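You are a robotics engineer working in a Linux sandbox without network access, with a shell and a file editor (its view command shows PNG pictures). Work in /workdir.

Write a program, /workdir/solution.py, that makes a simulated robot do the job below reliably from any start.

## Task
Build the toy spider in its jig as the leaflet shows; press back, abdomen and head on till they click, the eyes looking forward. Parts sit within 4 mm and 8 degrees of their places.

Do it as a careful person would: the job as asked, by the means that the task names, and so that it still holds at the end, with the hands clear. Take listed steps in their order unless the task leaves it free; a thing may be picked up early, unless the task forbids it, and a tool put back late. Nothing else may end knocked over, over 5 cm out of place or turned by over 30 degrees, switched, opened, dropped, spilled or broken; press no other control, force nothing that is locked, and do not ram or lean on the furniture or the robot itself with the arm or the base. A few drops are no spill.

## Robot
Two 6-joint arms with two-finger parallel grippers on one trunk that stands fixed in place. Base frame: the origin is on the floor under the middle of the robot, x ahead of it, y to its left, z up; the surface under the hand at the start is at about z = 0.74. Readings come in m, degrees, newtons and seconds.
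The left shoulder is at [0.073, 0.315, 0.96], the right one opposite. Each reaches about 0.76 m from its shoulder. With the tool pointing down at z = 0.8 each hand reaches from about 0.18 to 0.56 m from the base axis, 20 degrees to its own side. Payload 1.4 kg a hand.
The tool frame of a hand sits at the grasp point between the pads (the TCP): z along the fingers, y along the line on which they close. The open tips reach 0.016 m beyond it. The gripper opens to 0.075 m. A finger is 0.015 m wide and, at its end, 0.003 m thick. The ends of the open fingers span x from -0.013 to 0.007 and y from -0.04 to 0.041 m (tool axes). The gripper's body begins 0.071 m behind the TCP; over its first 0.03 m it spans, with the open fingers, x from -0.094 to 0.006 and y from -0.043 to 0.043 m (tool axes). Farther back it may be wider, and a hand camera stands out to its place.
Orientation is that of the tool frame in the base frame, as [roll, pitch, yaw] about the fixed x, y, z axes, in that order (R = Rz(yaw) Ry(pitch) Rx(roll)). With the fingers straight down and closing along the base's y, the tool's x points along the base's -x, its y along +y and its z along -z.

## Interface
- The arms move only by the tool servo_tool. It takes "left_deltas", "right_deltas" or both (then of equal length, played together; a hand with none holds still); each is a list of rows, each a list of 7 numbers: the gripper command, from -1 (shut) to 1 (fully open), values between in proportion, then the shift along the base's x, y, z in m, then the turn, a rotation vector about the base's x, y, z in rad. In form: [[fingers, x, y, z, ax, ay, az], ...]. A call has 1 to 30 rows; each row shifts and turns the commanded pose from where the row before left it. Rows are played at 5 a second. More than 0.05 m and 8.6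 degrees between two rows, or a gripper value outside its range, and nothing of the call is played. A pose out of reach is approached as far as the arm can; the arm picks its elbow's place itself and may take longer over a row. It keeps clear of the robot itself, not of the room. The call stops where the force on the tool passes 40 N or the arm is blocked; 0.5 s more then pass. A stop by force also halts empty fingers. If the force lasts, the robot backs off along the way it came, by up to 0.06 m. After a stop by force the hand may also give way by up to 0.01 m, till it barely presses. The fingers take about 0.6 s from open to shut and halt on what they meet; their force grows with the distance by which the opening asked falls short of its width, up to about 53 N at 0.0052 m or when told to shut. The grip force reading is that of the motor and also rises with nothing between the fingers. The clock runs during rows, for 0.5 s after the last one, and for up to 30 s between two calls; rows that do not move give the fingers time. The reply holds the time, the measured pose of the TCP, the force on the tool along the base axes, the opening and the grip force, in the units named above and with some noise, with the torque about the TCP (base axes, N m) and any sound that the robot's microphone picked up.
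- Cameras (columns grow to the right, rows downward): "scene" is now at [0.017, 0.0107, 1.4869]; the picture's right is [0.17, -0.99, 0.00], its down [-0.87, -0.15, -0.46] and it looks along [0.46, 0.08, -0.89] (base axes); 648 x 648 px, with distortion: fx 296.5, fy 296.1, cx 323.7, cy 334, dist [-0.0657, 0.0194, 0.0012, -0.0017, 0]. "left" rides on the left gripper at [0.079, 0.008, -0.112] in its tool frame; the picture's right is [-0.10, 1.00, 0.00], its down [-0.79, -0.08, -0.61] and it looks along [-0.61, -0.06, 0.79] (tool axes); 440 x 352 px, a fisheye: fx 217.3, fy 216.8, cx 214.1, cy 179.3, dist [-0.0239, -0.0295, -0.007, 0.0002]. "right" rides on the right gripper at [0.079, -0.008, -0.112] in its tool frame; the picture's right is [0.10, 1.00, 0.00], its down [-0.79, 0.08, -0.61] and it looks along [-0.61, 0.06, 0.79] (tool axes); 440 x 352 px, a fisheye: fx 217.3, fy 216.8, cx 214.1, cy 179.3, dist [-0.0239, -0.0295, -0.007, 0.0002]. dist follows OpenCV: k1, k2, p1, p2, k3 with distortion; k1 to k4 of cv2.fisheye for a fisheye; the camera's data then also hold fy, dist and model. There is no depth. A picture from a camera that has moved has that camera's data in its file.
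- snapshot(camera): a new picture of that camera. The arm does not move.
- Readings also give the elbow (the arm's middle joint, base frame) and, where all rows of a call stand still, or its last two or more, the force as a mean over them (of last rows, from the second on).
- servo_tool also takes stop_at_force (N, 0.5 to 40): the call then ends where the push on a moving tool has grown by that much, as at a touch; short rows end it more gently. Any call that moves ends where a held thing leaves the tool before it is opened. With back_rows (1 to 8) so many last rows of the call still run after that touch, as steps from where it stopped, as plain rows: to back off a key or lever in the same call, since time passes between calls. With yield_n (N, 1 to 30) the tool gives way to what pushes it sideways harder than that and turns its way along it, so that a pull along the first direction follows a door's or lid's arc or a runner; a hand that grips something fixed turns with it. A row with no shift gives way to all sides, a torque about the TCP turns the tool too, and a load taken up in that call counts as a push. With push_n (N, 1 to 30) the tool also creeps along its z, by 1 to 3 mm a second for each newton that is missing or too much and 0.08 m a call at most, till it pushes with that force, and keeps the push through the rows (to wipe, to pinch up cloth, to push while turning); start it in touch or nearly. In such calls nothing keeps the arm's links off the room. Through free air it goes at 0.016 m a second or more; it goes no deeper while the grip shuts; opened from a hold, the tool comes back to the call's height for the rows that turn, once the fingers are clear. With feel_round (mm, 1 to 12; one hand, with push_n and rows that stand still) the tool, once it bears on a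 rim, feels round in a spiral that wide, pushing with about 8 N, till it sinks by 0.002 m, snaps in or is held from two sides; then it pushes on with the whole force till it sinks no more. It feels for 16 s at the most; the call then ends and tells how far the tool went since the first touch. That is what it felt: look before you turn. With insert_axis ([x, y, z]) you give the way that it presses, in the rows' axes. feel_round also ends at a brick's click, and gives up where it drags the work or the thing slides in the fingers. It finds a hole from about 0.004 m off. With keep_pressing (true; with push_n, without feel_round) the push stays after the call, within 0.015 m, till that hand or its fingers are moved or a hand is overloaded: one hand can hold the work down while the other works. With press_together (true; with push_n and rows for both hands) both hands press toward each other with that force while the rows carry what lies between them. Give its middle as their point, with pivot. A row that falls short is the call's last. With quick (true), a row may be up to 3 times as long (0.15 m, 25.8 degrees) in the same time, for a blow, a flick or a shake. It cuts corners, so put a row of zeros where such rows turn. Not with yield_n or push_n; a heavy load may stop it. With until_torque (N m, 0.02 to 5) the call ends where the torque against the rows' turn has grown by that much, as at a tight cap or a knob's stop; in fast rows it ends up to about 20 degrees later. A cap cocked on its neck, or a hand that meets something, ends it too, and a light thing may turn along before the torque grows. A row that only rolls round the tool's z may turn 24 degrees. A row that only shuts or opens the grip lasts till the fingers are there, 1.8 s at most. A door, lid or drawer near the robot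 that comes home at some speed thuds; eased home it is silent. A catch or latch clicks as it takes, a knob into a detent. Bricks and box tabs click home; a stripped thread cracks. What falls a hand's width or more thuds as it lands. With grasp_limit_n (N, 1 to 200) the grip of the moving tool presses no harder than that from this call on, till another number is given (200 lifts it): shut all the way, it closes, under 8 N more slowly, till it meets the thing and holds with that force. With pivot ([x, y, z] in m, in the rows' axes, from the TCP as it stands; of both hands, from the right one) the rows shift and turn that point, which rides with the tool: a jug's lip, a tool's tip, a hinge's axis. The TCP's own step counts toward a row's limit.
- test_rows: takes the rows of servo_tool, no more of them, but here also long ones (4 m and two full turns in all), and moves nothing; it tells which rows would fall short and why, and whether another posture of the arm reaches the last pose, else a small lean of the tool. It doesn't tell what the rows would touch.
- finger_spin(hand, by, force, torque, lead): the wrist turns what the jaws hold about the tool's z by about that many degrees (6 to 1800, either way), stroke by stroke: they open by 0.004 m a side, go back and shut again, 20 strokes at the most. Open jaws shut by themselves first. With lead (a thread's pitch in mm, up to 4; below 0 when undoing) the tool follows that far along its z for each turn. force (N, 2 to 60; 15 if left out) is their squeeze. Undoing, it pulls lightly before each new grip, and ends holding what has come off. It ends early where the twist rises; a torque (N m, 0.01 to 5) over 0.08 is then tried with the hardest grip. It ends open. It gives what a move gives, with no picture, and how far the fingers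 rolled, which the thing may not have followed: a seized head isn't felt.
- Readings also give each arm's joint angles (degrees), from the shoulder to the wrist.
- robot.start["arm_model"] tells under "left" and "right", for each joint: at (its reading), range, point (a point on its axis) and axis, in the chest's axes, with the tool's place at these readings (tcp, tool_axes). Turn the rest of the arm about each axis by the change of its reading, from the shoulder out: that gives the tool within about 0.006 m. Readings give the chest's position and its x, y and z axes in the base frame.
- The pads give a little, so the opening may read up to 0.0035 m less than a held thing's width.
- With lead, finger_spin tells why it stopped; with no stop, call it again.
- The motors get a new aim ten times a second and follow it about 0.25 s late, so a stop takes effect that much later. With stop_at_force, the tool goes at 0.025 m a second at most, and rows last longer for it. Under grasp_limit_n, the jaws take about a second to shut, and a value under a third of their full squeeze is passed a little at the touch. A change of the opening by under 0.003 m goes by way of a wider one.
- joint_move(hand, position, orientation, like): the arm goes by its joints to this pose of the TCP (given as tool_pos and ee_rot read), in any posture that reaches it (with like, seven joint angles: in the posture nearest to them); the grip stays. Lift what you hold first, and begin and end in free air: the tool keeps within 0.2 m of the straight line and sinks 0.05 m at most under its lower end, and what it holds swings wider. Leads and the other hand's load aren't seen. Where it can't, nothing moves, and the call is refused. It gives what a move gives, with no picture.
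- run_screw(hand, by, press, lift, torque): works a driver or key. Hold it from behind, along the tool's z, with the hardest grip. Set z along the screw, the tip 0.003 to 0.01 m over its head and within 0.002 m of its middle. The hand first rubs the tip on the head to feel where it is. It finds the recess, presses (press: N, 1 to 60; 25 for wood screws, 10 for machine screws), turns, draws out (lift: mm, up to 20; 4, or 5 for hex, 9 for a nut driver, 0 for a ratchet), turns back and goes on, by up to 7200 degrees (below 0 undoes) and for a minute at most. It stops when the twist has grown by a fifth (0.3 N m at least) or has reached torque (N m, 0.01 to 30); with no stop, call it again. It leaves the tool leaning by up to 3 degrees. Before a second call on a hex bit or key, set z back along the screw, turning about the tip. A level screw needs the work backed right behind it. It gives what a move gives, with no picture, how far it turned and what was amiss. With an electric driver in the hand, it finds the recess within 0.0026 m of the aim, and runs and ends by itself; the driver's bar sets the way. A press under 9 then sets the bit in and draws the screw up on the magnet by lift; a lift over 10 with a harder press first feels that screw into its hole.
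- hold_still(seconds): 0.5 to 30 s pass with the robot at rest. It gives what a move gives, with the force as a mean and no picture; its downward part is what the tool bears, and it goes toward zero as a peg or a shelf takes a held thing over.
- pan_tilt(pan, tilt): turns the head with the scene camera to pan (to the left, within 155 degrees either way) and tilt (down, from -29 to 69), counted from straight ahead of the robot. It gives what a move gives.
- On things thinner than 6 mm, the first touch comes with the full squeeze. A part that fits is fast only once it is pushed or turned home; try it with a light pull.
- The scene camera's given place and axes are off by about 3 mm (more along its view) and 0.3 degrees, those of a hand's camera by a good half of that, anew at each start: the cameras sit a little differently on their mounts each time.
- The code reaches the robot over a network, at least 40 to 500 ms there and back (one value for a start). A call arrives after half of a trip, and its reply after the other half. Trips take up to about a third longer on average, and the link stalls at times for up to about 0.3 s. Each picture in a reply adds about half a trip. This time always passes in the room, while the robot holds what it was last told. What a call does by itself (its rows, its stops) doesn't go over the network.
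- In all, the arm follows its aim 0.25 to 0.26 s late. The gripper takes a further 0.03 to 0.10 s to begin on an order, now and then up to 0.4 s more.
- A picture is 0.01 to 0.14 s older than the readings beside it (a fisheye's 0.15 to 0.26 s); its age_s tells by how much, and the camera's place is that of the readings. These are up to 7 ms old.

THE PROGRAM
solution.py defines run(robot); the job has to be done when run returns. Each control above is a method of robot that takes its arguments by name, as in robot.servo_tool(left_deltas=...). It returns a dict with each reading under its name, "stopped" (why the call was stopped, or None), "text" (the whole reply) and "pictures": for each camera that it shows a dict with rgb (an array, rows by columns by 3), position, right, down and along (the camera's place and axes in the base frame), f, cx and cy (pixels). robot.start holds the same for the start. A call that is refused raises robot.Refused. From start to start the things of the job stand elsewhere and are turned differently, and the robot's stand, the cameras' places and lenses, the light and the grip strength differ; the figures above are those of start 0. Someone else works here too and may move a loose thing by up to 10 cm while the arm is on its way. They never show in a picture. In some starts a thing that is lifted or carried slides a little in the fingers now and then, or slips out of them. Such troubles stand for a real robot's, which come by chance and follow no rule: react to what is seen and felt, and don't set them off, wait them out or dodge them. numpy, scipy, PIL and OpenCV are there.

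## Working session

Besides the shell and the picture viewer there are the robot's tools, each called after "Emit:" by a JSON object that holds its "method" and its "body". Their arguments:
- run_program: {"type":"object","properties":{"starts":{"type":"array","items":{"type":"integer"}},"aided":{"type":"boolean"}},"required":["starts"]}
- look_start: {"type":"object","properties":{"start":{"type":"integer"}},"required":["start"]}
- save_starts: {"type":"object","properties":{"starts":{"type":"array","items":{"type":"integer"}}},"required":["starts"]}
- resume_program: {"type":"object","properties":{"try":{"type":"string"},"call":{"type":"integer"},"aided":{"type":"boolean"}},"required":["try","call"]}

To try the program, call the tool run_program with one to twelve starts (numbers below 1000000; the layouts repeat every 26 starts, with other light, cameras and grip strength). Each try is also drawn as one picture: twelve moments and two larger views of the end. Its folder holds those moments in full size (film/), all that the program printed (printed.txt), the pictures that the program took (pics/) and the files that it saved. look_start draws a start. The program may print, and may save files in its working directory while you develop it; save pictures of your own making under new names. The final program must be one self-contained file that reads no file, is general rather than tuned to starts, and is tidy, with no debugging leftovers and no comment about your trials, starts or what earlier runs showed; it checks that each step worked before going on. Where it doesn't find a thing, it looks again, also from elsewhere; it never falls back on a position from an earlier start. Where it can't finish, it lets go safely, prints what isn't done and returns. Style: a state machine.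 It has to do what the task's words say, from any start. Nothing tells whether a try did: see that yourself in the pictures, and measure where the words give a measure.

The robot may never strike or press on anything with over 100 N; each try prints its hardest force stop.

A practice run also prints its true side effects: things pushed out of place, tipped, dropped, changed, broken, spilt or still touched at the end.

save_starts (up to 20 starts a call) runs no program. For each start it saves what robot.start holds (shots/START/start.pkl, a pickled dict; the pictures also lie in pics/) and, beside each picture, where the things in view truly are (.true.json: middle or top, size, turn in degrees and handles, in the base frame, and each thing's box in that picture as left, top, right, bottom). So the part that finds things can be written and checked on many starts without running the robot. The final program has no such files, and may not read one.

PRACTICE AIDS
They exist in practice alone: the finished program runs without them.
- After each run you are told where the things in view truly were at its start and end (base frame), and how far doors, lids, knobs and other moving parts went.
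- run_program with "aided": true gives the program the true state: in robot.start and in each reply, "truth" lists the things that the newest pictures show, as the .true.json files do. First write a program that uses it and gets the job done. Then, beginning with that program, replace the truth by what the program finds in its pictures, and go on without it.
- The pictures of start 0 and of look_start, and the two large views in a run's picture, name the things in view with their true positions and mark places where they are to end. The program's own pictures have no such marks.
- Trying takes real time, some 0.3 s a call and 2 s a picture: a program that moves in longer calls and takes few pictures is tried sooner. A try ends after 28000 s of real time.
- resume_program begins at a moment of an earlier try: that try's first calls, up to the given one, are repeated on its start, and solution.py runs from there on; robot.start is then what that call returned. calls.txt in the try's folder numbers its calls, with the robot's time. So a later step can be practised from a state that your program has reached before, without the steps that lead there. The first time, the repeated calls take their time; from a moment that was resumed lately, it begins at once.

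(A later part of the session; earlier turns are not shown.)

```bash
cd /workdir && ls && wc -l src/*.py
```

```text
ba.py
bias.py
build.py
cal5.pkl
collect.py
d1.py
d2.py
d3.py
d4.py
d5.py
d6.py
d7.py
d8.py
dev.py
ed.py
grab.py
hv.sh
lay.pkl
lay.py
legfit.pkl
obs.pkl
old
pecks.py
pics
plan_test.py
replay.py
round.pkl
runs
seg.sh
shots
show.py
sights.py
sim_plan.py
slides.py
solution.py
src
start0
study.py
summ.py
t1.py
t10.py
t11.py
t12.py
t13.py
t14.py
t15.py
t16.py
t17.py
t18.py
t19.py
t2.py
t20.py
t3.py
t4.py
t5.py
t6.py
t7.py
t8.py
t9.py
tl.py
v
x.py
    93 src/a_geo.py
    64 src/b_cam.py
   199 src/c_solid.py
    62 src/d_kin.py
    34 src/e1.py
    36 src/e2.py
    69 src/e3.py
    39 src/e4.py
   122 src/e_shapes.py
   265 src/f_fit.py
   242 src/g_arm.py
   195 src/h_plan.py
   246 src/i_bench.py
   408 src/j_job.py
    68 src/k0.py
    21 src/m1.py
    60 src/x0.py
    89 src/x1.py
    62 src/x2.py
    23 src/x3.py
    22 src/x4.py
    96 src/z_log.py
  2515 total
```

```bash
cd /workdir && cat src/j_job.py
```

```text
# ---------------------------------------------------------------- the job

# Where to aim, try by try, from the place that the pictures give: mm along the line of sight and across it.
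AIMS = [(0, 0), (-1, 0), (0, 0), (-2, 0), (1.5, 0), (-1, 1), (-1, -1), (-3, 0), (0.5, 1.5), (0.5, -1.5),
        (-2, 1.5), (-2, -1.5), (3, 0), (-4.5, 0)]
TOUCH = 4.5         # newtons; more than the joints' friction shows on a slow descent
WORK_AREA = np.array([(-0.45, -0.4, -1), (0.1, 0.4, 1)])      # round the jig
MOST_TROUBLES, MOST_MOVES = 20, 50

State = enum.Enum("State", "CHOOSE SURVEY CALIBRATE SEARCH INSPECT FETCH PLAN APPROACH PICK LIFT CARRY AIM INSERT "
                           "PRESS SET_DOWN RELEASE RECOVER PUT_ASIDE LET_GO FINISH DONE")


def name_of(step):
    shape, place = step
    where = f"{'front' if place[0, 3] < 0 else 'rear'} {'right' if place[1, 3] > 0 else 'left'} " * shape.is_leg
    return f"the spider's {where}{shape.name}"


class Builder:
    """The state machine. Each state is a method of the same name, which returns the next state."""

    def __init__(self, robot):
        self.robot, self.bench = robot, Bench()
        self.arms = [Arm(robot, name) for name in HANDS]
        self.unfetched, self.inspections = [BACK, ABDOMEN, HEAD], [BACK, None]
        self.arm, self.part, self.grasp, self.origin = self.arms[0], None, None, None
        self.base, self.place = None, None      # where the part is going: its place on the belly, or on the table
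        self.tries, self.setbacks = 0, 0        # in the present move
        self.moves, self.troubles = 0, 0        # in the whole job

    def run(self):
        state = State.CHOOSE
        while state is not State.DONE and self.troubles < 2 * MOST_TROUBLES:
            note("STATE", state.name, f"t={self.arm.reply['t']:.0f}")  # dbg
            try:
                state = getattr(self, state.name.lower())()
            except (Trouble, self.robot.Refused) as trouble:
                print(f"In state {state.name}: {trouble}.")
                note("TROUBLE", trouble)  # dbg
                if getattr(trouble, "lost", None):
                    self.bench.lose(trouble.lost)
                self.setbacks, self.troubles, state = self.setbacks + 1, self.troubles + 1, State.RECOVER
        names = ", ".join(map(name_of, self.todo()))
        print(f"Not seen in place: {names}." if names else "The spider is built.")

    # ---- helpers

    def todo(self):
        """The leaflet's steps that are still open."""
        taken = [t.place[:3, 3] for t in self.bench.things if t.base is self.bench.belly]
        return [(shape, place) for shape, place in STEPS if all(norm(place[:3, 3] - p) > MM for p in taken)]

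    def goals(self, shape, place):
        T = self.bench.belly.pose @ place
        return turned(T, shape) if shape.round else T[None]

    def use(self, arm):
        """Park every arm but this one."""
        for other in self.arms:
            if other is not arm:
                self.arm = other
                other.park()
        self.arm = arm or self.arm

    def overview(self):
        self.use(None)
        return Picture(self.robot.snapshot(camera="scene")["pictures"]["scene"])

    def begin(self, move, goals):
        self.use(move.arm)
        self.part, self.grasp, self.origin = move.part, move.grasp, move.part.pose
        self.base = self.bench.belly if any(np.allclose(move.goal, T) for T in goals) else None
        self.place = inv(self.base.pose) @ move.goal if self.base else move.goal
        self.tries, self.setbacks, self.moves = 0, 0, self.moves + 1
        note("=====", move.part.shape.name, move.arm.name, bool(self.base), round(move.cost), move.grasp.width * 1000, tilt(-move.goal @ move.grasp.pose) / DEG)  # dbg
        return State.APPROACH

    def goal(self, height=0.0):
        """The pose that the part is to take, or one above it."""
        return shifted(self.base.pose @ self.place if self.base else self.place, UP * height)

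    def tool_at(self, height):
        """The tool's pose for the present try, with the part so high above its goal.

        The aim is a little short where a touch would push the part away from the hand, as when the hand lies flat.
        """
        T = self.goal(height) @ inv(self.arm.in_hand)
        short = max(np.interp(tilt(-T) / DEG, (40, 60), (0, 2.2)), 1.2 * (self.grasp.width < 0.01 or self.part.shape is HEAD))
        sight = unit((self.goal() - T @ self.arm.mount)[:3, 3] * (1, 1, 0))
        along, across = AIMS[self.tries]
        return shifted(T, ((along - short) * sight + across * np.cross(UP, sight)) * MM)

    def height(self):
        return (self.part.pose - self.goal())[2, 3]

    def has_room(self, T):
        return Planner([self.arm], self.bench, self.part).room(T, self.arm.width) > -3 * MM

    def line_up(self, target, sight, within):
        """Come to rest at the tool pose that target() gives once sight() has corrected it."""
        arm = self.arm

        def miss():
            tip = apply(arm.in_hand, -UP * TAB * bool(arm.held and self.part.shape.is_leg))
            return norm((apply(target(), tip) - apply(arm.pose, tip)) * (1, 1, 0.4))

        for _ in range(4):
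            arm.settle(target(), UP if arm.held else way_out(target()))
            if not sight():
                raise Trouble(f"the {self.part.shape.name} does not lie as was thought")
            note("miss", miss() / MM)  # dbg
            if miss() < 4 * MM:
                break
        for _ in range(3):
            if miss() > within:
                arm.settle(target(), UP if arm.held else way_out(target()))
        note("MISS", miss() / MM)  # dbg
        if miss() > 4 * MM:
            raise Trouble(f"the {arm.name} hand did not get where it should")

    def sight_part(self):
        """Find the part where it stands, and tell whether that is about as was thought."""
        picture, before = self.arm.look(), self.part.pose
        for thing in filter(None, (self.part.base, self.part)):
            if not self.bench.sight(self.arm, picture, thing):
                raise Trouble(f"the {thing.shape.name} is not seen where it was", thing)
        change = difference(self.part.pose, before)
        return norm(change[:3]) < 0.012 and norm(change[3:]) < 12 * DEG and self.has_room(self.part.pose @ self.grasp.pose)

    def sight_load(self):
        """Find the part in the fingers, and the jig if the part goes there. Tells whether the part was seen."""
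        picture = self.arm.look()
        seen = self.bench.sight_held(self.arm, picture, self.grasp)
        if self.base and not self.bench.sight_jig(self.arm, picture):
            raise Trouble("the jig was not recognised")
        if not self.has_room(self.goal() @ inv(self.arm.in_hand)):
            raise Trouble(f"the {self.part.shape.name} has slid too far in the fingers")
        note("load", twist(inv(self.goal()) @ self.part.pose) / spread(1, 1), truth_of(self.part))  # dbg
        return seen

    def hunt(self, part, place):
        """Seek a part round a place, without taking the hand among the tall things beside the work."""
        place = np.clip(place, *(self.bench.belly.heart + WORK_AREA))
        self.use(min(self.arms, key=lambda arm: norm(arm.kin.base - place)))
        return self.bench.hunt([self.arm.look_down_at(place, aside) for aside in (-0.04, 0.04)], part, place)

    def lower(self, poses):
        """Go down through some tool poses till the part bears on something, and tell whether it does."""
        for T in poses:
            self.arm.move(T, step=2 * MM, rest=2)
            note("down", self.arm.pose[2, 3] / MM, self.arm.push)  # dbg
            if self.arm.push > TOUCH:
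                return True
        return False

    def try_again(self):
        self.tries = (self.tries + 1) % len(AIMS)
        if self.tries == 0:
            raise Trouble(f"the {self.part.shape.name} does not go into its place")
        self.arm.move(shifted(self.arm.pose, UP * max(8 * MM, TAB + 6 * MM - self.height())), rest=0)
        return State.AIM

    # ---- states: finding and planning

    def choose(self):
        bench, todo = self.bench, self.todo()
        if self.troubles > MOST_TROUBLES or self.moves > MOST_MOVES:
            print("Too much has gone wrong to go on.")
            return State.FINISH
        if bench.missing:
            return State.SURVEY
        if any(arm.sighted_at is None for arm in self.arms):
            return State.CALIBRATE
        if bench.strays:
            return State.SEARCH
        if self.unfetched:
            return State.FETCH
        if (todo[0][0] if todo else None) in self.inspections:
            return State.INSPECT
        return State.PLAN if todo else State.FINISH

    def survey(self):
        """Find the whole kit, turning the head for another look while something is missing."""
        for glance in (None, (0, 58), (25, 55), (-25, 55), (0, 45)):
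            if glance:
                self.robot.pan_tilt(pan=glance[0], tilt=glance[1])
            if self.bench.survey(self.overview()):
                return State.CHOOSE
        print("Some of the kit is not to be seen.")
        return State.FINISH

    def calibrate(self):
        """Let an arm find its camera's seat, and its own true pose by the jig."""
        arm = [arm for arm in self.arms if arm.sighted_at is None][-1]
        self.use(arm)
        arm.leaflet = self.bench.leaflet
        arm.find_mount()
        for aside in (0, 0.05, -0.05):
            if self.bench.sight_jig(arm, arm.look_down_at(self.bench.belly.heart, aside)):
                return State.CHOOSE
        raise Trouble("the jig was not recognised")

    def search(self):
        """Look closely wherever a stray part may have got to, the likeliest places first."""
        bench, part = self.bench, self.bench.strays[0]
        others = [t for t in bench.things + [bench.leaflet] if t is not part]
        glimpses = [] if part.shape.is_leg else [t.heart for t in sweep(self.overview(), part.shape, others, 3, 12)]
        grid = sorted(bench.belly.heart + box((-0.2, 0.05), steps(0.4, 0.19), (0,)), key=lambda p: norm(p - part.heart))
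        places = np.array([*glimpses[:1], part.heart, apply(self.origin, part.shape.heart), *glimpses, *grid])
        for place in best_apart(-np.arange(len(places)), places, lambda a, b: norm((a - b)[:, :2]) < 0.06, 20):
            if self.hunt(part, place) and (norm((part.heart - place)[:2]) < 0.06 or self.hunt(part, part.heart)):
                bench.regain(part)
                return State.CHOOSE
        print(f"The {part.shape.name} is not to be found.")
        return State.PLAN

    def inspect(self):
        """See that everything fitted is still in its place: before the back locks the legs in, and at the end."""
        bench, unseen = self.bench, self.bench.on(self.bench.belly)
        for arm, aside in itertools.product(sorted(self.arms, key=lambda arm: arm.parked), (0, 0.06, -0.06)):
            if unseen:
                self.use(arm)
                picture = arm.look_down_at(bench.belly.heart, aside)
                if bench.sight_jig(arm, picture):
                    unseen = [part for part in unseen if not bench.sight_fitted(picture, part)]
        for part in unseen:
            note("NOT SEEN", part.shape.name)  # dbg
            bench.lose(part)
        return State.CHOOSE if self.inspections.pop(0) else State.FINISH

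    def fetch(self):
        """Bring a part nearer beforehand if the half-built spider would be in the way."""
        bench, shape = self.bench, self.unfetched[0]
        part, number = bench.of(shape)[0], [other for other, _ in STEPS].index(shape)
        goals = self.goals(*STEPS[number])
        built = [Thing(other, bench.belly.pose @ place) for other, place in STEPS[:number]]
        if not Planner(self.arms, bench, part, built).move(part.pose, turned(goals[0], shape), most=HANDY):
            move = Planner(self.arms, bench, part).detour(goals)
            if move and norm((move.goal - part.pose)[:3, 3]) > 0.1:
                return self.begin(move, goals)
        self.unfetched.pop(0)
        return State.CHOOSE

    def plan(self):
        """Share out the parts of the next kind among their places, and begin with one that lies loose."""
        bench, todo = self.bench, self.todo()
        shape = todo[0][0]
        goals = [self.goals(*step) for step in todo if step[0] is shape]
        planners = [Planner(self.arms, bench, t) for t in bench.of(shape) if t.base is not bench.belly]
        moves = [[planner.fitting(planner.part.pose, poses) for planner in planners] for poses in goals]
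        order = linear_sum_assignment([[move.cost if move else 300 for move in row] for row in moves])[1]
        for planner, poses in sorted(zip((planners[i] for i in order), goals), key=lambda pair: bool(pair[0].part.base)):
            move = planner.part not in bench.strays and planner.first_move(poses)
            if move:
                return self.begin(move, poses)
        print(f"There is no {shape.name} that can be grasped.")
        return State.FINISH

    # ---- states: one move

    def approach(self):
        """Look at the part from above, and plan anew if it lies otherwise than was thought."""
        self.arm.travel(shifted(self.origin @ self.grasp.pose, UP * 0.03), self.grasp.opening_before)
        return State.PICK if self.sight_part() else State.CHOOSE

    def pick(self):
        arm, part, grasp = self.arm, self.part, self.grasp
        arm.in_hand, arm.clicked = inv(grasp.pose) @ pose(p=grasp.point), False
        back = way_out(part.pose @ grasp.pose) * 0.014
        self.line_up(lambda: shifted(part.pose @ grasp.pose, back), self.sight_part, 1.2 * MM)
        arm.move(part.pose @ grasp.pose)
        note("at grasp", twist(inv(part.pose @ grasp.pose) @ arm.pose) / spread(1, 1), arm.push)  # dbg
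        arm.grip(0)
        note("closed", arm.width * 1000, arm.push)  # dbg
        if not -3.5 * MM < arm.width - grasp.width < 2 * MM:
            part.failed.append(grasp.pose)
            raise Trouble(f"the fingers missed the {part.shape.name}")
        arm.held, arm.in_hand, arm.held_width = part, inv(arm.pose) @ part.pose, arm.width
        return State.LIFT

    def lift(self):
        """A leg is leant toward the middle of its rack, and rocked if the light rack still hangs on its tab."""
        arm, part, rack = self.arm, self.part, self.part.base
        T, tab, part.base = arm.pose, part.pose[:3, 3] - UP * TAB / 2, None
        axis = unit(np.cross(UP, rack.heart - tab)) if rack else np.zeros(3)
        rocking = motions_about(tab, np.array([(3, 0), (7, 0), (3, 4), (-2, 0), (3, -4)]) @ (axis, np.cross(UP, axis)) * DEG) @ T
        for way in ([shifted(rocking[0], UP * 2 * MM)], [shifted(R, UP * (TAB + 4 * MM)) for R in rocking]):
            arm.move(*way, shifted(rocking[0], UP * 0.022))
            picture = arm.look()
            seen = self.bench.sight_held(arm, picture, self.grasp)
            note("lifted", truth_of(part))  # dbg
            if not rack or self.bench.sight(arm, picture, rack):
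                if not seen:
                    raise Trouble(f"the {part.shape.name} is not seen in the fingers")
                mishap(self)  # dbg
                return State.CARRY
        print("The rack is not seen to stay on the table.")
        part.failed.append(self.grasp.pose)
        return State.LET_GO

    def carry(self):
        self.arm.travel(self.tool_at(0))
        if not self.sight_load():
            raise Trouble(f"the {self.part.shape.name} is not seen in the fingers")
        return State.AIM if self.base else State.SET_DOWN

    def aim(self):
        self.line_up(lambda: self.tool_at(TAB + 4 * MM), self.sight_load, 0.8 * MM)
        return State.INSERT if self.part.shape.is_leg else State.PRESS

    def insert(self):
        """Feel for the socket, then slide the leg home."""
        arm = self.arm
        arm.move(self.tool_at(TAB - 6 * MM), step=2 * MM, rest=2)
        note("PECK", self.tries, self.height() / MM, arm.push)  # dbg
        if arm.push < TOUCH and self.height() > TAB - 2.5 * MM:
            arm.move(self.tool_at(TAB - 8.5 * MM), step=2 * MM, rest=2)
            note("deeper", self.height() / MM, arm.push)  # dbg
        if arm.push < TOUCH:
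            arm.move(self.tool_at(-1 * MM), step=2 * MM, rest=2)
            note("home", self.height() / MM, arm.push)  # dbg
        self.sight_load()
        if self.height() > TAB - 3 * MM:
            return self.try_again()
        if self.height() > 2 * MM:
            arm.move(self.goal(-2 * MM) @ inv(arm.in_hand), step=2 * MM, rest=2)
            note("again", self.height() / MM, arm.push)  # dbg
            self.sight_load()
        return State.RELEASE if self.height() < 5 * MM else self.try_again()

    def press(self):
        """Push the part on to its peg till it is heard to click."""
        arm = self.arm
        for height in np.arange(3, -14, -3) * MM:
            arm.move(self.tool_at(height), step=1.6 * MM, rest=2)
            note("PRESS", self.tries, height / MM, self.height() / MM, arm.push)  # dbg
            if arm.clicked:
                return State.RELEASE
            if arm.push > (9 if self.height() > 4 * MM else 20):
                break
        arm.move(arm.pose)
        return State.RELEASE if arm.clicked else self.try_again()

    def set_down(self):
        self.arm.settle(self.tool_at(12 * MM))
        if not self.lower(self.tool_at(height * MM) for height in np.arange(5, -16, -2.5)):
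            raise Trouble(f"the {self.part.shape.name} did not come down on the table")
        return State.RELEASE

    def release(self):
        """Ease off, let go, and see that the part stays in its place."""
        arm, part, bench = self.arm, self.part, self.bench
        arm.held = None
        if self.base:
            part.seat(self.base, self.place)
        else:
            part.pose = self.place
        if arm.push > TOUCH:
            arm.move(arm.pose, rest=0)
        arm.withdraw(self.grasp.opening_after)
        if self.base:
            picture = arm.look()
            if bench.sight_jig(arm, picture) and not bench.sight_fitted(picture, part) and not arm.clicked:
                raise Trouble(f"the {part.shape.name} is not seen in its place", part)
        elif part.shape.is_leg or tilt(self.origin) > DEG:
            bench.lose(part)        # it may have settled otherwise than it was laid
        return State.CHOOSE

    # ---- states: after a trouble, and the end

    def recover(self):
        """Get the hand clear. A part that is still held gets a second try, then it is put down."""
        arm = self.arm
        if not arm.held:
            arm.withdraw(max(arm.opening, self.grasp.opening_before if self.grasp else 0))
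            return State.CHOOSE
        if arm.clicked:
            return State.RELEASE
        if self.setbacks > 3:
            return State.LET_GO
        arm.move(shifted(arm.pose, UP * 0.02))
        return State.CARRY if self.setbacks == 1 and self.troubles <= MOST_TROUBLES else State.PUT_ASIDE

    def put_aside(self):
        """Take the part to a free place on the table, to be grasped anew there."""
        self.part.failed.append(self.grasp.pose)
        self.base, self.tries = None, 0
        self.place = Planner([self.arm], self.bench, self.part).aside(self.grasp)
        return State.LET_GO if self.place is None else State.CARRY

    def let_go(self):
        """The last resort: lower the part straight down till it bears on something."""
        arm, part = self.arm, self.part
        T, gap = arm.pose, apply(part.pose, part.shape.cloud)[:, 2].min() - TABLE_Z
        arm.held = None
        self.bench.lose(part)
        self.lower(shifted(T, -UP * depth) for depth in np.arange(3 * MM, gap + 0.01, 3 * MM))
        return State.RECOVER

    def finish(self):
        self.use(None)
        self.robot.snapshot(camera="scene")  # dbg
        return State.DONE


def run(robot):
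    Builder(robot).run()
```

```bash
cd /workdir && cat src/a_geo.py src/b_cam.py src/c_solid.py src/e_shapes.py
```

```text
import collections
import enum
import itertools

import cv2
import numpy as np
from scipy.optimize import linear_sum_assignment
from scipy.spatial import ConvexHull, cKDTree
from scipy.spatial.transform import Rotation

MM = 0.001
DEG = np.pi / 180
EX, EY, UP = np.eye(3)
HANDS = ("left", "right")


# ---------------------------------------------------------------- rigid motions

def unit(v):
    v = np.asarray(v, float)
    return v / np.maximum(np.linalg.norm(v, axis=-1, keepdims=True), 1e-12)


def rot(vector):
    return cv2.Rodrigues(np.asarray(vector, float))[0]


def rotvec(R):
    return Rotation.from_matrix(R).as_rotvec()


def pose(R=None, p=(0, 0, 0)):
    T = np.eye(4)
    if R is not None:
        T[:3, :3] = R
    T[:3, 3] = p
    return T


def upright(p, yaw=0.0):
    return pose(rot(UP * yaw), p)


def inv(T):
    return pose(T[:3, :3].T, -T[:3, :3].T @ T[:3, 3])


def apply(T, points):
    return np.asarray(points) @ T[:3, :3].T + T[:3, 3]


def shifted(T, d):
    return pose(T[:3, :3], T[:3, 3] + d)


def nudge(d):
    """The motion with shift d[:3] and rotation vector d[3:]."""
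    return pose(rot(d[3:]), d[:3])


def twist(T):
    """The inverse of nudge."""
    return np.r_[T[:3, 3], rotvec(T[:3, :3])]


def heading(v):
    return np.arctan2(v[1], v[0])


def level(angle):
    return np.array([np.cos(angle), np.sin(angle), 0.0])


def wrap(angle):
    return (angle + np.pi) % (2 * np.pi) - np.pi


def tilt(T):
    return np.arccos(np.clip(T[2, 2], -1, 1))


def levelled(T, z):
    return upright((*T[:2, 3], z), heading(T[:, 0]))


def thinned(points, cell):
    return points[np.unique((points / cell).round(), axis=0, return_index=True)[1]]


def norm(v):
    return np.linalg.norm(v, axis=-1)


# ---------------------------------------------------------------- pictures

class Picture:
    """A picture with its lens and the camera's pose.

    `pivot` is the frame about which that pose errs, and `hidden_by` lists the robot's own solids
    in the way; both are given in the camera's frame.
    """

    def __init__(self, data):
        self.rgb = np.asarray(data["rgb"], np.float32)
        self.focal = np.array([data["f"], data.get("fy", data["f"])])
        self.middle = np.array([data["cx"], data["cy"]])
        self.dist = np.asarray(data.get("dist", np.zeros(5)), float)
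        self.fisheye = data.get("model") == "fisheye"
        axes = np.c_[data["right"], data["down"], data["along"]]
        self.pose = pose(Rotation.from_matrix(axes).as_matrix(), data["position"])
        self.pivot, self.hidden_by, self.maps = np.eye(4), [], {}

    def project(self, points):
        """Pixels of points that are given in the camera's frame."""
        x, y, z = np.moveaxis(np.asarray(points), -1, 0)
        if self.fisheye:
            r = np.maximum(np.hypot(x, y), 1e-9)
            t = np.minimum(np.arctan2(r, z), 1.35)
            s = t * np.polyval(np.r_[self.dist[::-1], 1], t * t) / r
            u, v = x * s, y * s
        else:
            k1, k2, p1, p2, k3 = self.dist
            x, y = x / np.maximum(z, 1e-3), y / np.maximum(z, 1e-3)
            r2 = x * x + y * y
            s = 1 + r2 * (k1 + r2 * (k2 + r2 * k3))
            u = x * s + 2 * p1 * x * y + p2 * (r2 + 2 * x * x)
            v = y * s + p1 * (r2 + 2 * y * y) + 2 * p2 * x * y
        return np.stack([u, v], -1) * self.focal + self.middle

    def rays(self, pixels):
        """Unit directions, in the camera's frame, of some pixels."""
        flat = ((np.asarray(pixels, float) - self.middle) / self.focal).reshape(-1, 1, 2)
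        undistort = cv2.fisheye.undistortPoints if self.fisheye else cv2.undistortPoints
        xy = undistort(flat, np.eye(3), self.dist)[:, 0]
        return unit(np.c_[xy, np.ones(len(xy))])

    def covers(self, pixels, margin=4):
        rows, cols = self.rgb.shape[:2]
        inside = ((pixels > margin) & (pixels < np.array([cols, rows]) - 1 - margin)).all(-1)
        if self.fisheye:
            inside &= norm((pixels - self.middle) / self.focal) < 1.0 - margin / self.focal[0]
        return inside

    def tints(self, blur):
        if blur not in self.maps:
            self.maps[blur] = tint(cv2.GaussianBlur(self.rgb, (0, 0), blur))
        return self.maps[blur]

    @staticmethod
    def sample(image, pixels):
        count = pixels.size // 2
        grid = np.zeros((count // 1024 + 1, 1024, 2), np.float32)
        grid.reshape(-1, 2)[:count] = pixels.reshape(-1, 2)
        values = cv2.remap(image, grid, None, cv2.INTER_LINEAR, borderMode=cv2.BORDER_REPLICATE)
        return values.reshape((-1,) + image.shape[2:])[:count].reshape(pixels.shape[:-1] + image.shape[2:])


# ---------------------------------------------------------------- solids and their outlines

TABLE, WOOD, PURPLE, DARK_PURPLE, ORANGE, DARK_ORANGE, GREEN, DARK_GREEN, BLACK, WHITE, PAPER, BROWN, ROBOT = range(13)
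PALETTE = np.array([(172, 180, 148), (170, 128, 86), (85, 52, 112), (32, 18, 42), (200, 85, 32), (110, 42, 12),
                    (68, 122, 38), (20, 48, 8), (48, 41, 37), (195, 180, 160), (240, 231, 210), (105, 80, 52),
                    (48, 45, 38)], np.float32)


def tint(rgb):
    """Brightness and two hues on a log scale, where light and colour cast only add constants."""
    r, g, b = np.moveaxis(np.log(rgb + 18.0), -1, 0)
    return np.stack([0.2 * (r + g + b), 1.3 * (r - g), 0.8 * (b - g)], -1)


TINTS = tint(PALETTE)


def likeness(change, step):
    """How well changes of tint across some edges (samples x places x 3) suit the expected ones (samples x 3)."""
    size = norm(step)[:, None]
    along = np.maximum((change * step[:, None]).sum(-1) / size, 0)
    return np.minimum(along / (0.7 * size), 1) * (along / (norm(change) + 1e-6)) ** 2


def ring(radius, z=0.0, n=48):
    a = (np.arange(n) + 0.5) * 2 * np.pi / n
    return np.c_[radius * np.cos(a), radius * np.sin(a), np.full(n, z)]


def box(xs, ys, zs):
    return np.array(list(itertools.product(xs, ys, zs)), float)


def drum(radius, z0, z1, n=48):
    return np.vstack([ring(radius, z0, n), ring(radius, z1, n)])


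def ball(radius, z0=None, z1=None, n=16):
    """A ball about the origin, or its slice between two heights."""
    low = np.arcsin(max(-0.995, -1 if z0 is None else z0 / radius))
    high = np.arcsin(min(0.995, 1 if z1 is None else z1 / radius))
    angles = np.linspace(low, high, 2 + int((high - low) * n / (2 * np.pi)))
    return np.vstack([ring(radius * np.cos(a), radius * np.sin(a), n) for a in angles])


def facing(direction):
    """A rotation that takes z into the given direction."""
    axis = np.cross(UP, direction) + 1e-9 * EX
    return rot(unit(axis) * np.arctan2(norm(axis), direction[2]))


def rod(a, b, radius):
    a, b = np.asarray(a, float), np.asarray(b, float)
    ends = np.vstack([ball(radius, z1=0), ball(radius, z0=0) + UP * norm(b - a)])
    return ends @ facing(b - a).T + a


class Solid:
    """A union of convex pieces, each (corners in mm, colour), sampled along all their edges."""

    def __init__(self, pieces, step=1.2):
        self.corners = np.vstack([corners for corners, _ in pieces]) * MM
        self.pieces, rows, first = [], [], 0
        for corners, colour in pieces:
            hull = ConvexHull(corners * MM)
            middle = (hull.min_bound + hull.max_bound) / 2
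            planes = hull.equations[np.unique(hull.equations.round(6), axis=0, return_index=True)[1]]
            self.pieces.append((planes, colour, middle, norm(hull.points - middle).max()))
            for face, k in itertools.product(range(len(hull.simplices)), range(3)):
                other = hull.neighbors[face, k]
                n1, n2 = hull.equations[face, :3], hull.equations[other, :3]
                if other > face and n1 @ n2 < 1 - 1e-7:
                    i, j = hull.simplices[face, k - 1], hull.simplices[face, k - 2]
                    length = norm(corners[i] - corners[j])
                    count = int(length / step + 0.75)
                    rows += [(first + i, first + j, (m + 0.5) / count, colour, *n1, *n2) for m in range(count)]
            first += len(corners)
        rows = np.array(rows)
        self.ends, self.share = rows[:, :2].astype(int), rows[:, 2:3]
        a, b = self.corners[self.ends[:, 0]], self.corners[self.ends[:, 1]]
        self.points, self.tangents = a + self.share * (b - a), unit(b - a)
        self.colours, self.n1, self.n2 = rows[:, 3].astype(int), rows[:, 4:7], rows[:, 7:]
        self.sharp = (self.n1 * self.n2).sum(1) < 0.85

    def edges(self, eye):
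        """The samples that may lie on an outline seen from `eye`, and their outward directions."""
        sight = eye - self.points
        front1, front2 = (sight * self.n1).sum(1) > 0, (sight * self.n2).sum(1) > 0
        index = np.flatnonzero((front1 != front2) | (self.sharp & front1))
        sight, mean = unit(sight[index]), self.n1[index] + self.n2[index]
        across = unit(np.cross(self.tangents[index], sight))
        across *= np.sign((across * mean).sum(1, keepdims=True))
        smooth = unit(mean - sight * (mean * sight).sum(1, keepdims=True))
        return index, np.where(self.sharp[index, None], across, smooth)

    def cast(self, eye, rays):
        """Distance and colour of the first piece that each ray meets."""
        depth, colours = np.full(len(rays), np.inf), np.full(len(rays), TABLE)
        for planes, colour, middle, radius in self.pieces:
            offset = middle - eye
            near = np.flatnonzero(offset @ offset - np.maximum(rays @ offset, 0) ** 2 < radius ** 2)
            if len(near):
                slope = rays[near] @ planes[:, :3].T + 1e-12
                t = -(planes[:, :3] @ eye + planes[:, 3]) / slope
                enter, leave = np.where(slope < 0, t, 0).max(1), np.where(slope > 0, t, np.inf).min(1)
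                hit = (enter < leave) & (enter < depth[near])
                depth[near[hit]], colours[near[hit]] = enter[hit], colour
        return depth, colours

    def distance(self, points):
        """A lower bound of each point's distance from the solid, below zero inside it."""
        return np.min([(points @ p[:, :3].T + p[:, 3]).max(1) for p, _, _, _ in self.pieces], axis=0)


def cast(scene, rays):
    """Depth, colour and owner along rays; `scene` lists (solid, pose in the camera's frame)."""
    depth, colour, owner = np.full(len(rays), np.inf), np.full(len(rays), TABLE), np.full(len(rays), -1)
    for number, (solid, T) in enumerate(scene):
        distance, met = solid.cast(inv(T)[:3, 3], rays @ T[:3, :3])
        nearer = distance < depth
        depth[nearer], colour[nearer], owner[nearer] = distance[nearer], met[nearer], number
    return depth, colour, owner


class Outline:
    """The colour edges that a solid at pose T (camera frame) should show among other solids."""

    def __init__(self, picture, solid, T, others=(), most=500):
        self.picture = picture
        eye = inv(T)[:3, 3]
        index, outward = solid.edges(eye)
        seen = np.flatnonzero(picture.covers(picture.project(apply(T, solid.points[index]))))
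        seen = seen[np.linspace(0, len(seen) - 1, min(len(seen), 2 * most)).astype(int)]
        index, outward = index[seen], outward[seen]
        points = solid.points[index]
        outward = outward * (norm(points - eye) / picture.focal[0])[:, None]
        probes = np.vstack([points + k * outward for k in (-2.0, -0.5, 0.5, 3.0)])
        _, colour, owner = cast([(solid, T), *others], unit(apply(T, probes)))
        colour, owner = colour.reshape(4, -1), owner.reshape(4, -1)
        good = (colour[0] == colour[1]) & (colour[2] == colour[3]) & (colour[1] != colour[2])
        good &= (owner[1] == 0) & (colour[2] != ROBOT)
        good &= (colour[1] == solid.colours[index]) | ((owner[2] == 0) & (colour[2] == solid.colours[index]))
        step = TINTS[colour[1]] - TINTS[colour[2]]
        good &= norm(step) > 0.2
        self.index, self.points, self.outward, self.step = index[good], points[good], outward[good], step[good]

    def __len__(self):
        return len(self.points)

    def normals(self, T):
        points = apply(T, self.points)
        along = np.cross(unit(points), self.outward @ T[:3, :3].T)
        tangent = unit(self.picture.project(points + along) - self.picture.project(points))
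        return np.c_[tangent[:, 1], -tangent[:, 0]]

    def scores(self, poses, blur=1.5):
        """Mean likeness of the outline at each of many poses near its own."""
        if len(self) == 0:
            return np.zeros(len(poses))
        image, results = self.picture.tints(blur), []
        for chunk in np.array_split(np.asarray(poses), 1 + len(poses) * len(self) // 200000):
            spots = []
            for side in (-1, 1):
                points = self.points + side * (1 + 0.8 * blur) * self.outward
                points = (chunk[:, :3, :3] @ points.T).transpose(2, 0, 1) + chunk[:, :3, 3]
                spots.append(self.picture.sample(image, self.picture.project(points)))
            results.append(likeness(spots[0] - spots[1], self.step).sum(0) / (len(self) + 3))
        return np.concatenate(results)

    def match(self, T, reach):
        """Seek each edge within `reach` pixels of where pose T puts it."""
        uv, self.normal = self.picture.project(apply(T, self.points)), self.normals(T)
        if len(self) == 0:
            self.found, self.weight = uv, np.zeros(0)
            return
        offsets = np.arange(-int(2 * reach) - 6, int(2 * reach) + 7) * 0.5
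        line = uv[:, None] + offsets[:, None] * self.normal[:, None]
        side = 0.6 * self.normal[:, None, ::-1] * (1, -1)
        profile = sum(self.picture.sample(self.picture.rgb, line + k * side) for k in (-1, 0, 1)) / 3
        tints, offsets = tint(profile), offsets[3:-3]
        like = likeness(tints[:, :-6] - tints[:, 6:], self.step)
        slope = norm(profile[:, 1:-5] - profile[:, 5:-1])
        before, here, after = slope[:, :-2], slope[:, 1:-1], slope[:, 2:]
        like, offsets = like[:, 1:-1] * ((here >= before) & (here > after)), offsets[1:-1]
        best = (like * np.sqrt(here) * np.exp(-0.5 * (offsets / (reach + 0.5)) ** 2)).argmax(1)
        pick = np.arange(len(best)), best
        bend = np.maximum(2 * here[pick] - before[pick] - after[pick], 1e-6)
        offset = offsets[best] + np.clip(0.25 * (after[pick] - before[pick]) / bend, -0.5, 0.5)
        self.found = uv + offset[:, None] * self.normal
        self.weight = np.clip((like[pick] - 0.12) / 0.3, 0, 1)

    def misses(self, T):
        return ((self.picture.project(apply(T, self.points)) - self.found) * self.normal).sum(1)

    def hits(self, T):
        """How many samples were found where pose T puts them."""
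        return np.count_nonzero((np.abs(self.misses(T)) < 1.0) & (self.weight > 0.2))


# ---------------------------------------------------------------- the shapes of the kit and the hand (mm)

TABLE_Z = 0.74
TAB = 11 * MM                       # how far a leg's tab reaches into its socket
HIP = np.array([13.2, 0, 1.8])      # where a leg's thigh begins
LEAFLET_SIZE = np.array([140.0, 210, 265])      # how far it leans back, half its width, its height


def lathe(profile, n=48):
    return np.vstack([ring(radius, z, n) for radius, z in profile])


class Shape:
    """A kind of thing. `heart` is the point by which it is sought, `radius` its reach round that point."""

    def __init__(self, name, pieces, colour=ROBOT, heart=(0, 0, 0), radius=0, step=1.2, round_=False, ankle=None):
        self.name, self.solid, self.colour, self.round = name, Solid(pieces, step), colour, round_
        self.heart, self.radius, self.is_leg = np.array(heart) * MM, radius * MM, ankle is not None
        self.ankle = ankle * MM if self.is_leg else None
        self.cloud = thinned(self.solid.points, 3 * MM)
        self.rests = (EY, -EY) if self.is_leg else (UP,)        # what points up when it is laid down

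    def tipping_axis(self, rest, up):
        """The axis that turns one upward direction toward another; a leg turns over with its knee on top."""
        return unit(np.cross(rest, UP if self.is_leg else up) + 1e-6 * EX)


def leg_shape(name, colour, knee, ankle, foot):
    """A leg in the x-z plane; the origin is where its tab meets the hip plate."""
    knee, ankle, foot = (np.array([x, 0, z]) for x, z in (knee, ankle, foot))
    pieces = [box((-3.9, 15), (-3.1, 3.1), (0, 5.3)), box((-3.8, 3.8), (-3.1, 3.1), (-TAB / MM, 1)),
              rod(HIP, knee, 3), drum(7, -5.5, 5.5, 24)[:, (0, 2, 1)] + knee,
              rod(knee, ankle, 3), ball(3.9) + ankle, rod(ankle, foot, 2.7)]
    return Shape(name, [(piece, colour) for piece in pieces], colour, knee, 7, 1.0, ankle=ankle)


def eyes(profile):
    """Two discs on the face of the head, which looks along x."""
    turns = [rot(UP * side * 26.7 * DEG) @ rot(EY * 70.8 * DEG) for side in (-1, 1)]
    return [lathe(profile, 24) @ R.T + (0, 0, 16.9) for R in turns]


def head_shape():
    pieces = [(lathe([(10.4, 0), (16.4, 10.3), (17.2, 18.7), (14.7, 26), (12, 29.5), (4, 33.2)]), GREEN),
              (PEG_HOLE, DARK_GREEN)]
    pieces += [(disc, WHITE) for disc in eyes([(5.7, 16.2), (5.7, 17.3), (5.3, 18.2)])]
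    pieces += [(disc, BLACK) for disc in eyes([(2.3, 18.2), (2.3, 18.7)])]
    return Shape("head", pieces, GREEN, (0, 0, 17.5), 17, 0.8)


def abdomen_shape():
    radii, heights = (10.7, 23, 25, 23.2, 18.7, 8.2), (0, 11.4, 24.7, 32.8, 41.5, 48)
    bands, pieces = (0, 14.8, 19.2, 26, 30.4, 37, 41.5, 48), [(PEG_HOLE, DARK_ORANGE)]
    for low, high, colour in zip(bands, bands[1:], itertools.cycle((ORANGE, BLACK))):
        levels = np.unique(np.clip(heights, low, high))
        pieces.append((lathe(zip(np.interp(levels, heights, radii), levels)), colour))
    return Shape("abdomen", pieces, ORANGE, (0, 0, 24), 25, round_=True)


def finger_shape(side):
    """The gripping face lies at y = 0."""
    levels = [box((back, front), (side * 0.7, side * thick), (z,)) for z, back, front, thick in (
        (16, -5.9, 2.9, 2), (13, -10.4, 5.6, 2.6), (-5, -24.4, 4.7, 6.2), (-22, -37, 4.7, 11.7),
        (-42, -60, 4.7, 20.3), (-62, -60, 4.7, 28))]
    return Shape("finger", [(np.vstack(part), ROBOT) for part in (levels[:3], levels[2:4], levels[3:])], step=1.5)


SOCKETS = {angle: upright(level(angle * DEG) * 23 * MM + UP * 22.1 * MM, angle * DEG)
           for angle in (45, 75, 105, 135, -45, -75, -105, -135)}
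SLOTS = [upright(np.array([-39.8, y, 22]) * MM) for y in (69, 23, -23, -69)]
PEG_HOLE = drum(4.3, -0.02, 0.02, 24)

SHORT_LEG = leg_shape("short leg", ORANGE, (33.1, 35.7), (60.2, 15.4), (72.1, -13.9))
LONG_LEG = leg_shape("long leg", BLACK, (40.0, 39.9), (73.2, 15.3), (87.9, -13.7))
BACK = Shape("back", [(lathe([(27.3, 0.3), (27.3, 10), (24.4, 15.4), (21, 18.8), (10.6, 23.7)], 64), BLACK)],
             BLACK, (0, 0, 8), 28, round_=True)
ABDOMEN, HEAD = abdomen_shape(), head_shape()
BELLY = Shape("belly", [(piece, PURPLE) for piece in (
    drum(32, 6, 22.1, 96), box((-64.3, 71.3), (-11.6, 11.6), (6, 18)), drum(12, 20, 29), drum(3.9, 20, 38, 16),
    drum(3.9, 10, 27, 16) + (-53, 0, 0), drum(3.9, 10, 27, 16) + (60, 0, 0))]
    + [(apply(T, box((-4.43, 4.43), (-3.42, 3.42), (-0.02, 0.02)) * MM) / MM, DARK_PURPLE) for T in SOCKETS.values()],
    PURPLE, (0, 0, 22), 32)
JIG = Shape("jig", [(piece, WOOD) for piece in (
    box((-105, 105), (-112, 112), (0, 6)), box((-71, -65.3), (-11, 11), (6, 12.4)),
    *(box(xs, (side * 12.5, side * 17.5), (6, 12.4)) for xs in ((-62, -43.5), (45.5, 69)) for side in (-1, 1)))],
    WOOD, step=4)
LEAFLET = Shape("leaflet", [(np.vstack([box((0, 2), (0,), (0,)) + LEAFLET_SIZE * (top, side, top)
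                                        for top in (0, 1) for side in (-1, 1)]), PAPER)], PAPER, step=8)
RACK = Shape("rack", [(box((-60, 60), (-92, 92), (0, 5.1)), WOOD), (np.vstack(
    [drum(4, 0, 22, 16) + (x, y, 0) for x in (-53, -27.4) for y in (-85.8, 85.8)]), WOOD)], WOOD, (0, 0, 5), 75, 3)
TWINE = Shape("twine", [(ball(37, n=32) + (0, 0, 36), BROWN)], BROWN, (0, 0, 36), 37, 4, round_=True)
FINGERS = {side: finger_shape(side) for side in (-1, 1)}
PALM = Shape("palm", [(piece, ROBOT) for piece in (
    box((-62, 7), (-40, 40), (-56, -72)), box((-94, 7), (-48, 48), (-68, -104)),
    drum(34, -205, -100, 12) + (-44.5, 0, 0))], step=8)
CAMERA = Shape("camera", [(rod((-15, 0, -135), (85, 0, -130), 9), ROBOT)] + [
    (drum(11, -24, 0, 12) @ rot(-37.6 * DEG * EY).T + (79, y, -112.6), ROBOT) for y in (-8, 8)], step=8)
FIRM = (JIG, BELLY, RACK)

# The leaflet's steps: each kind of part with its place on the belly.
STEPS = [(SHORT_LEG, SOCKETS[angle]) for angle in (75, 105, -75, -105)]
STEPS += [(LONG_LEG, SOCKETS[angle]) for angle in (-45, -135, 45, 135)]
STEPS += [(BACK, upright((0, 0, 29 * MM))), (ABDOMEN, upright((60 * MM, 0, 18 * MM))),
          (HEAD, upright((-53 * MM, 0, 18 * MM), np.pi))]


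class Thing:
    """A shape at a pose in the room. That pose errs about `pivot`, which is given in the shape's frame."""

    def __init__(self, shape, T):
        self.shape, self.pose, self.pivot = shape, T, pose(p=shape.heart)
        self.base, self.place = None, None      # the rack or belly on which it sits, and its place there
        self.failed = []                        # the grasps that did not work on it

    @property
    def heart(self):
        return apply(self.pose, self.shape.heart)

    def seat(self, base, place):
        self.base, self.place, self.pose, self.pivot = base, place, base.pose @ place, np.eye(4)
```

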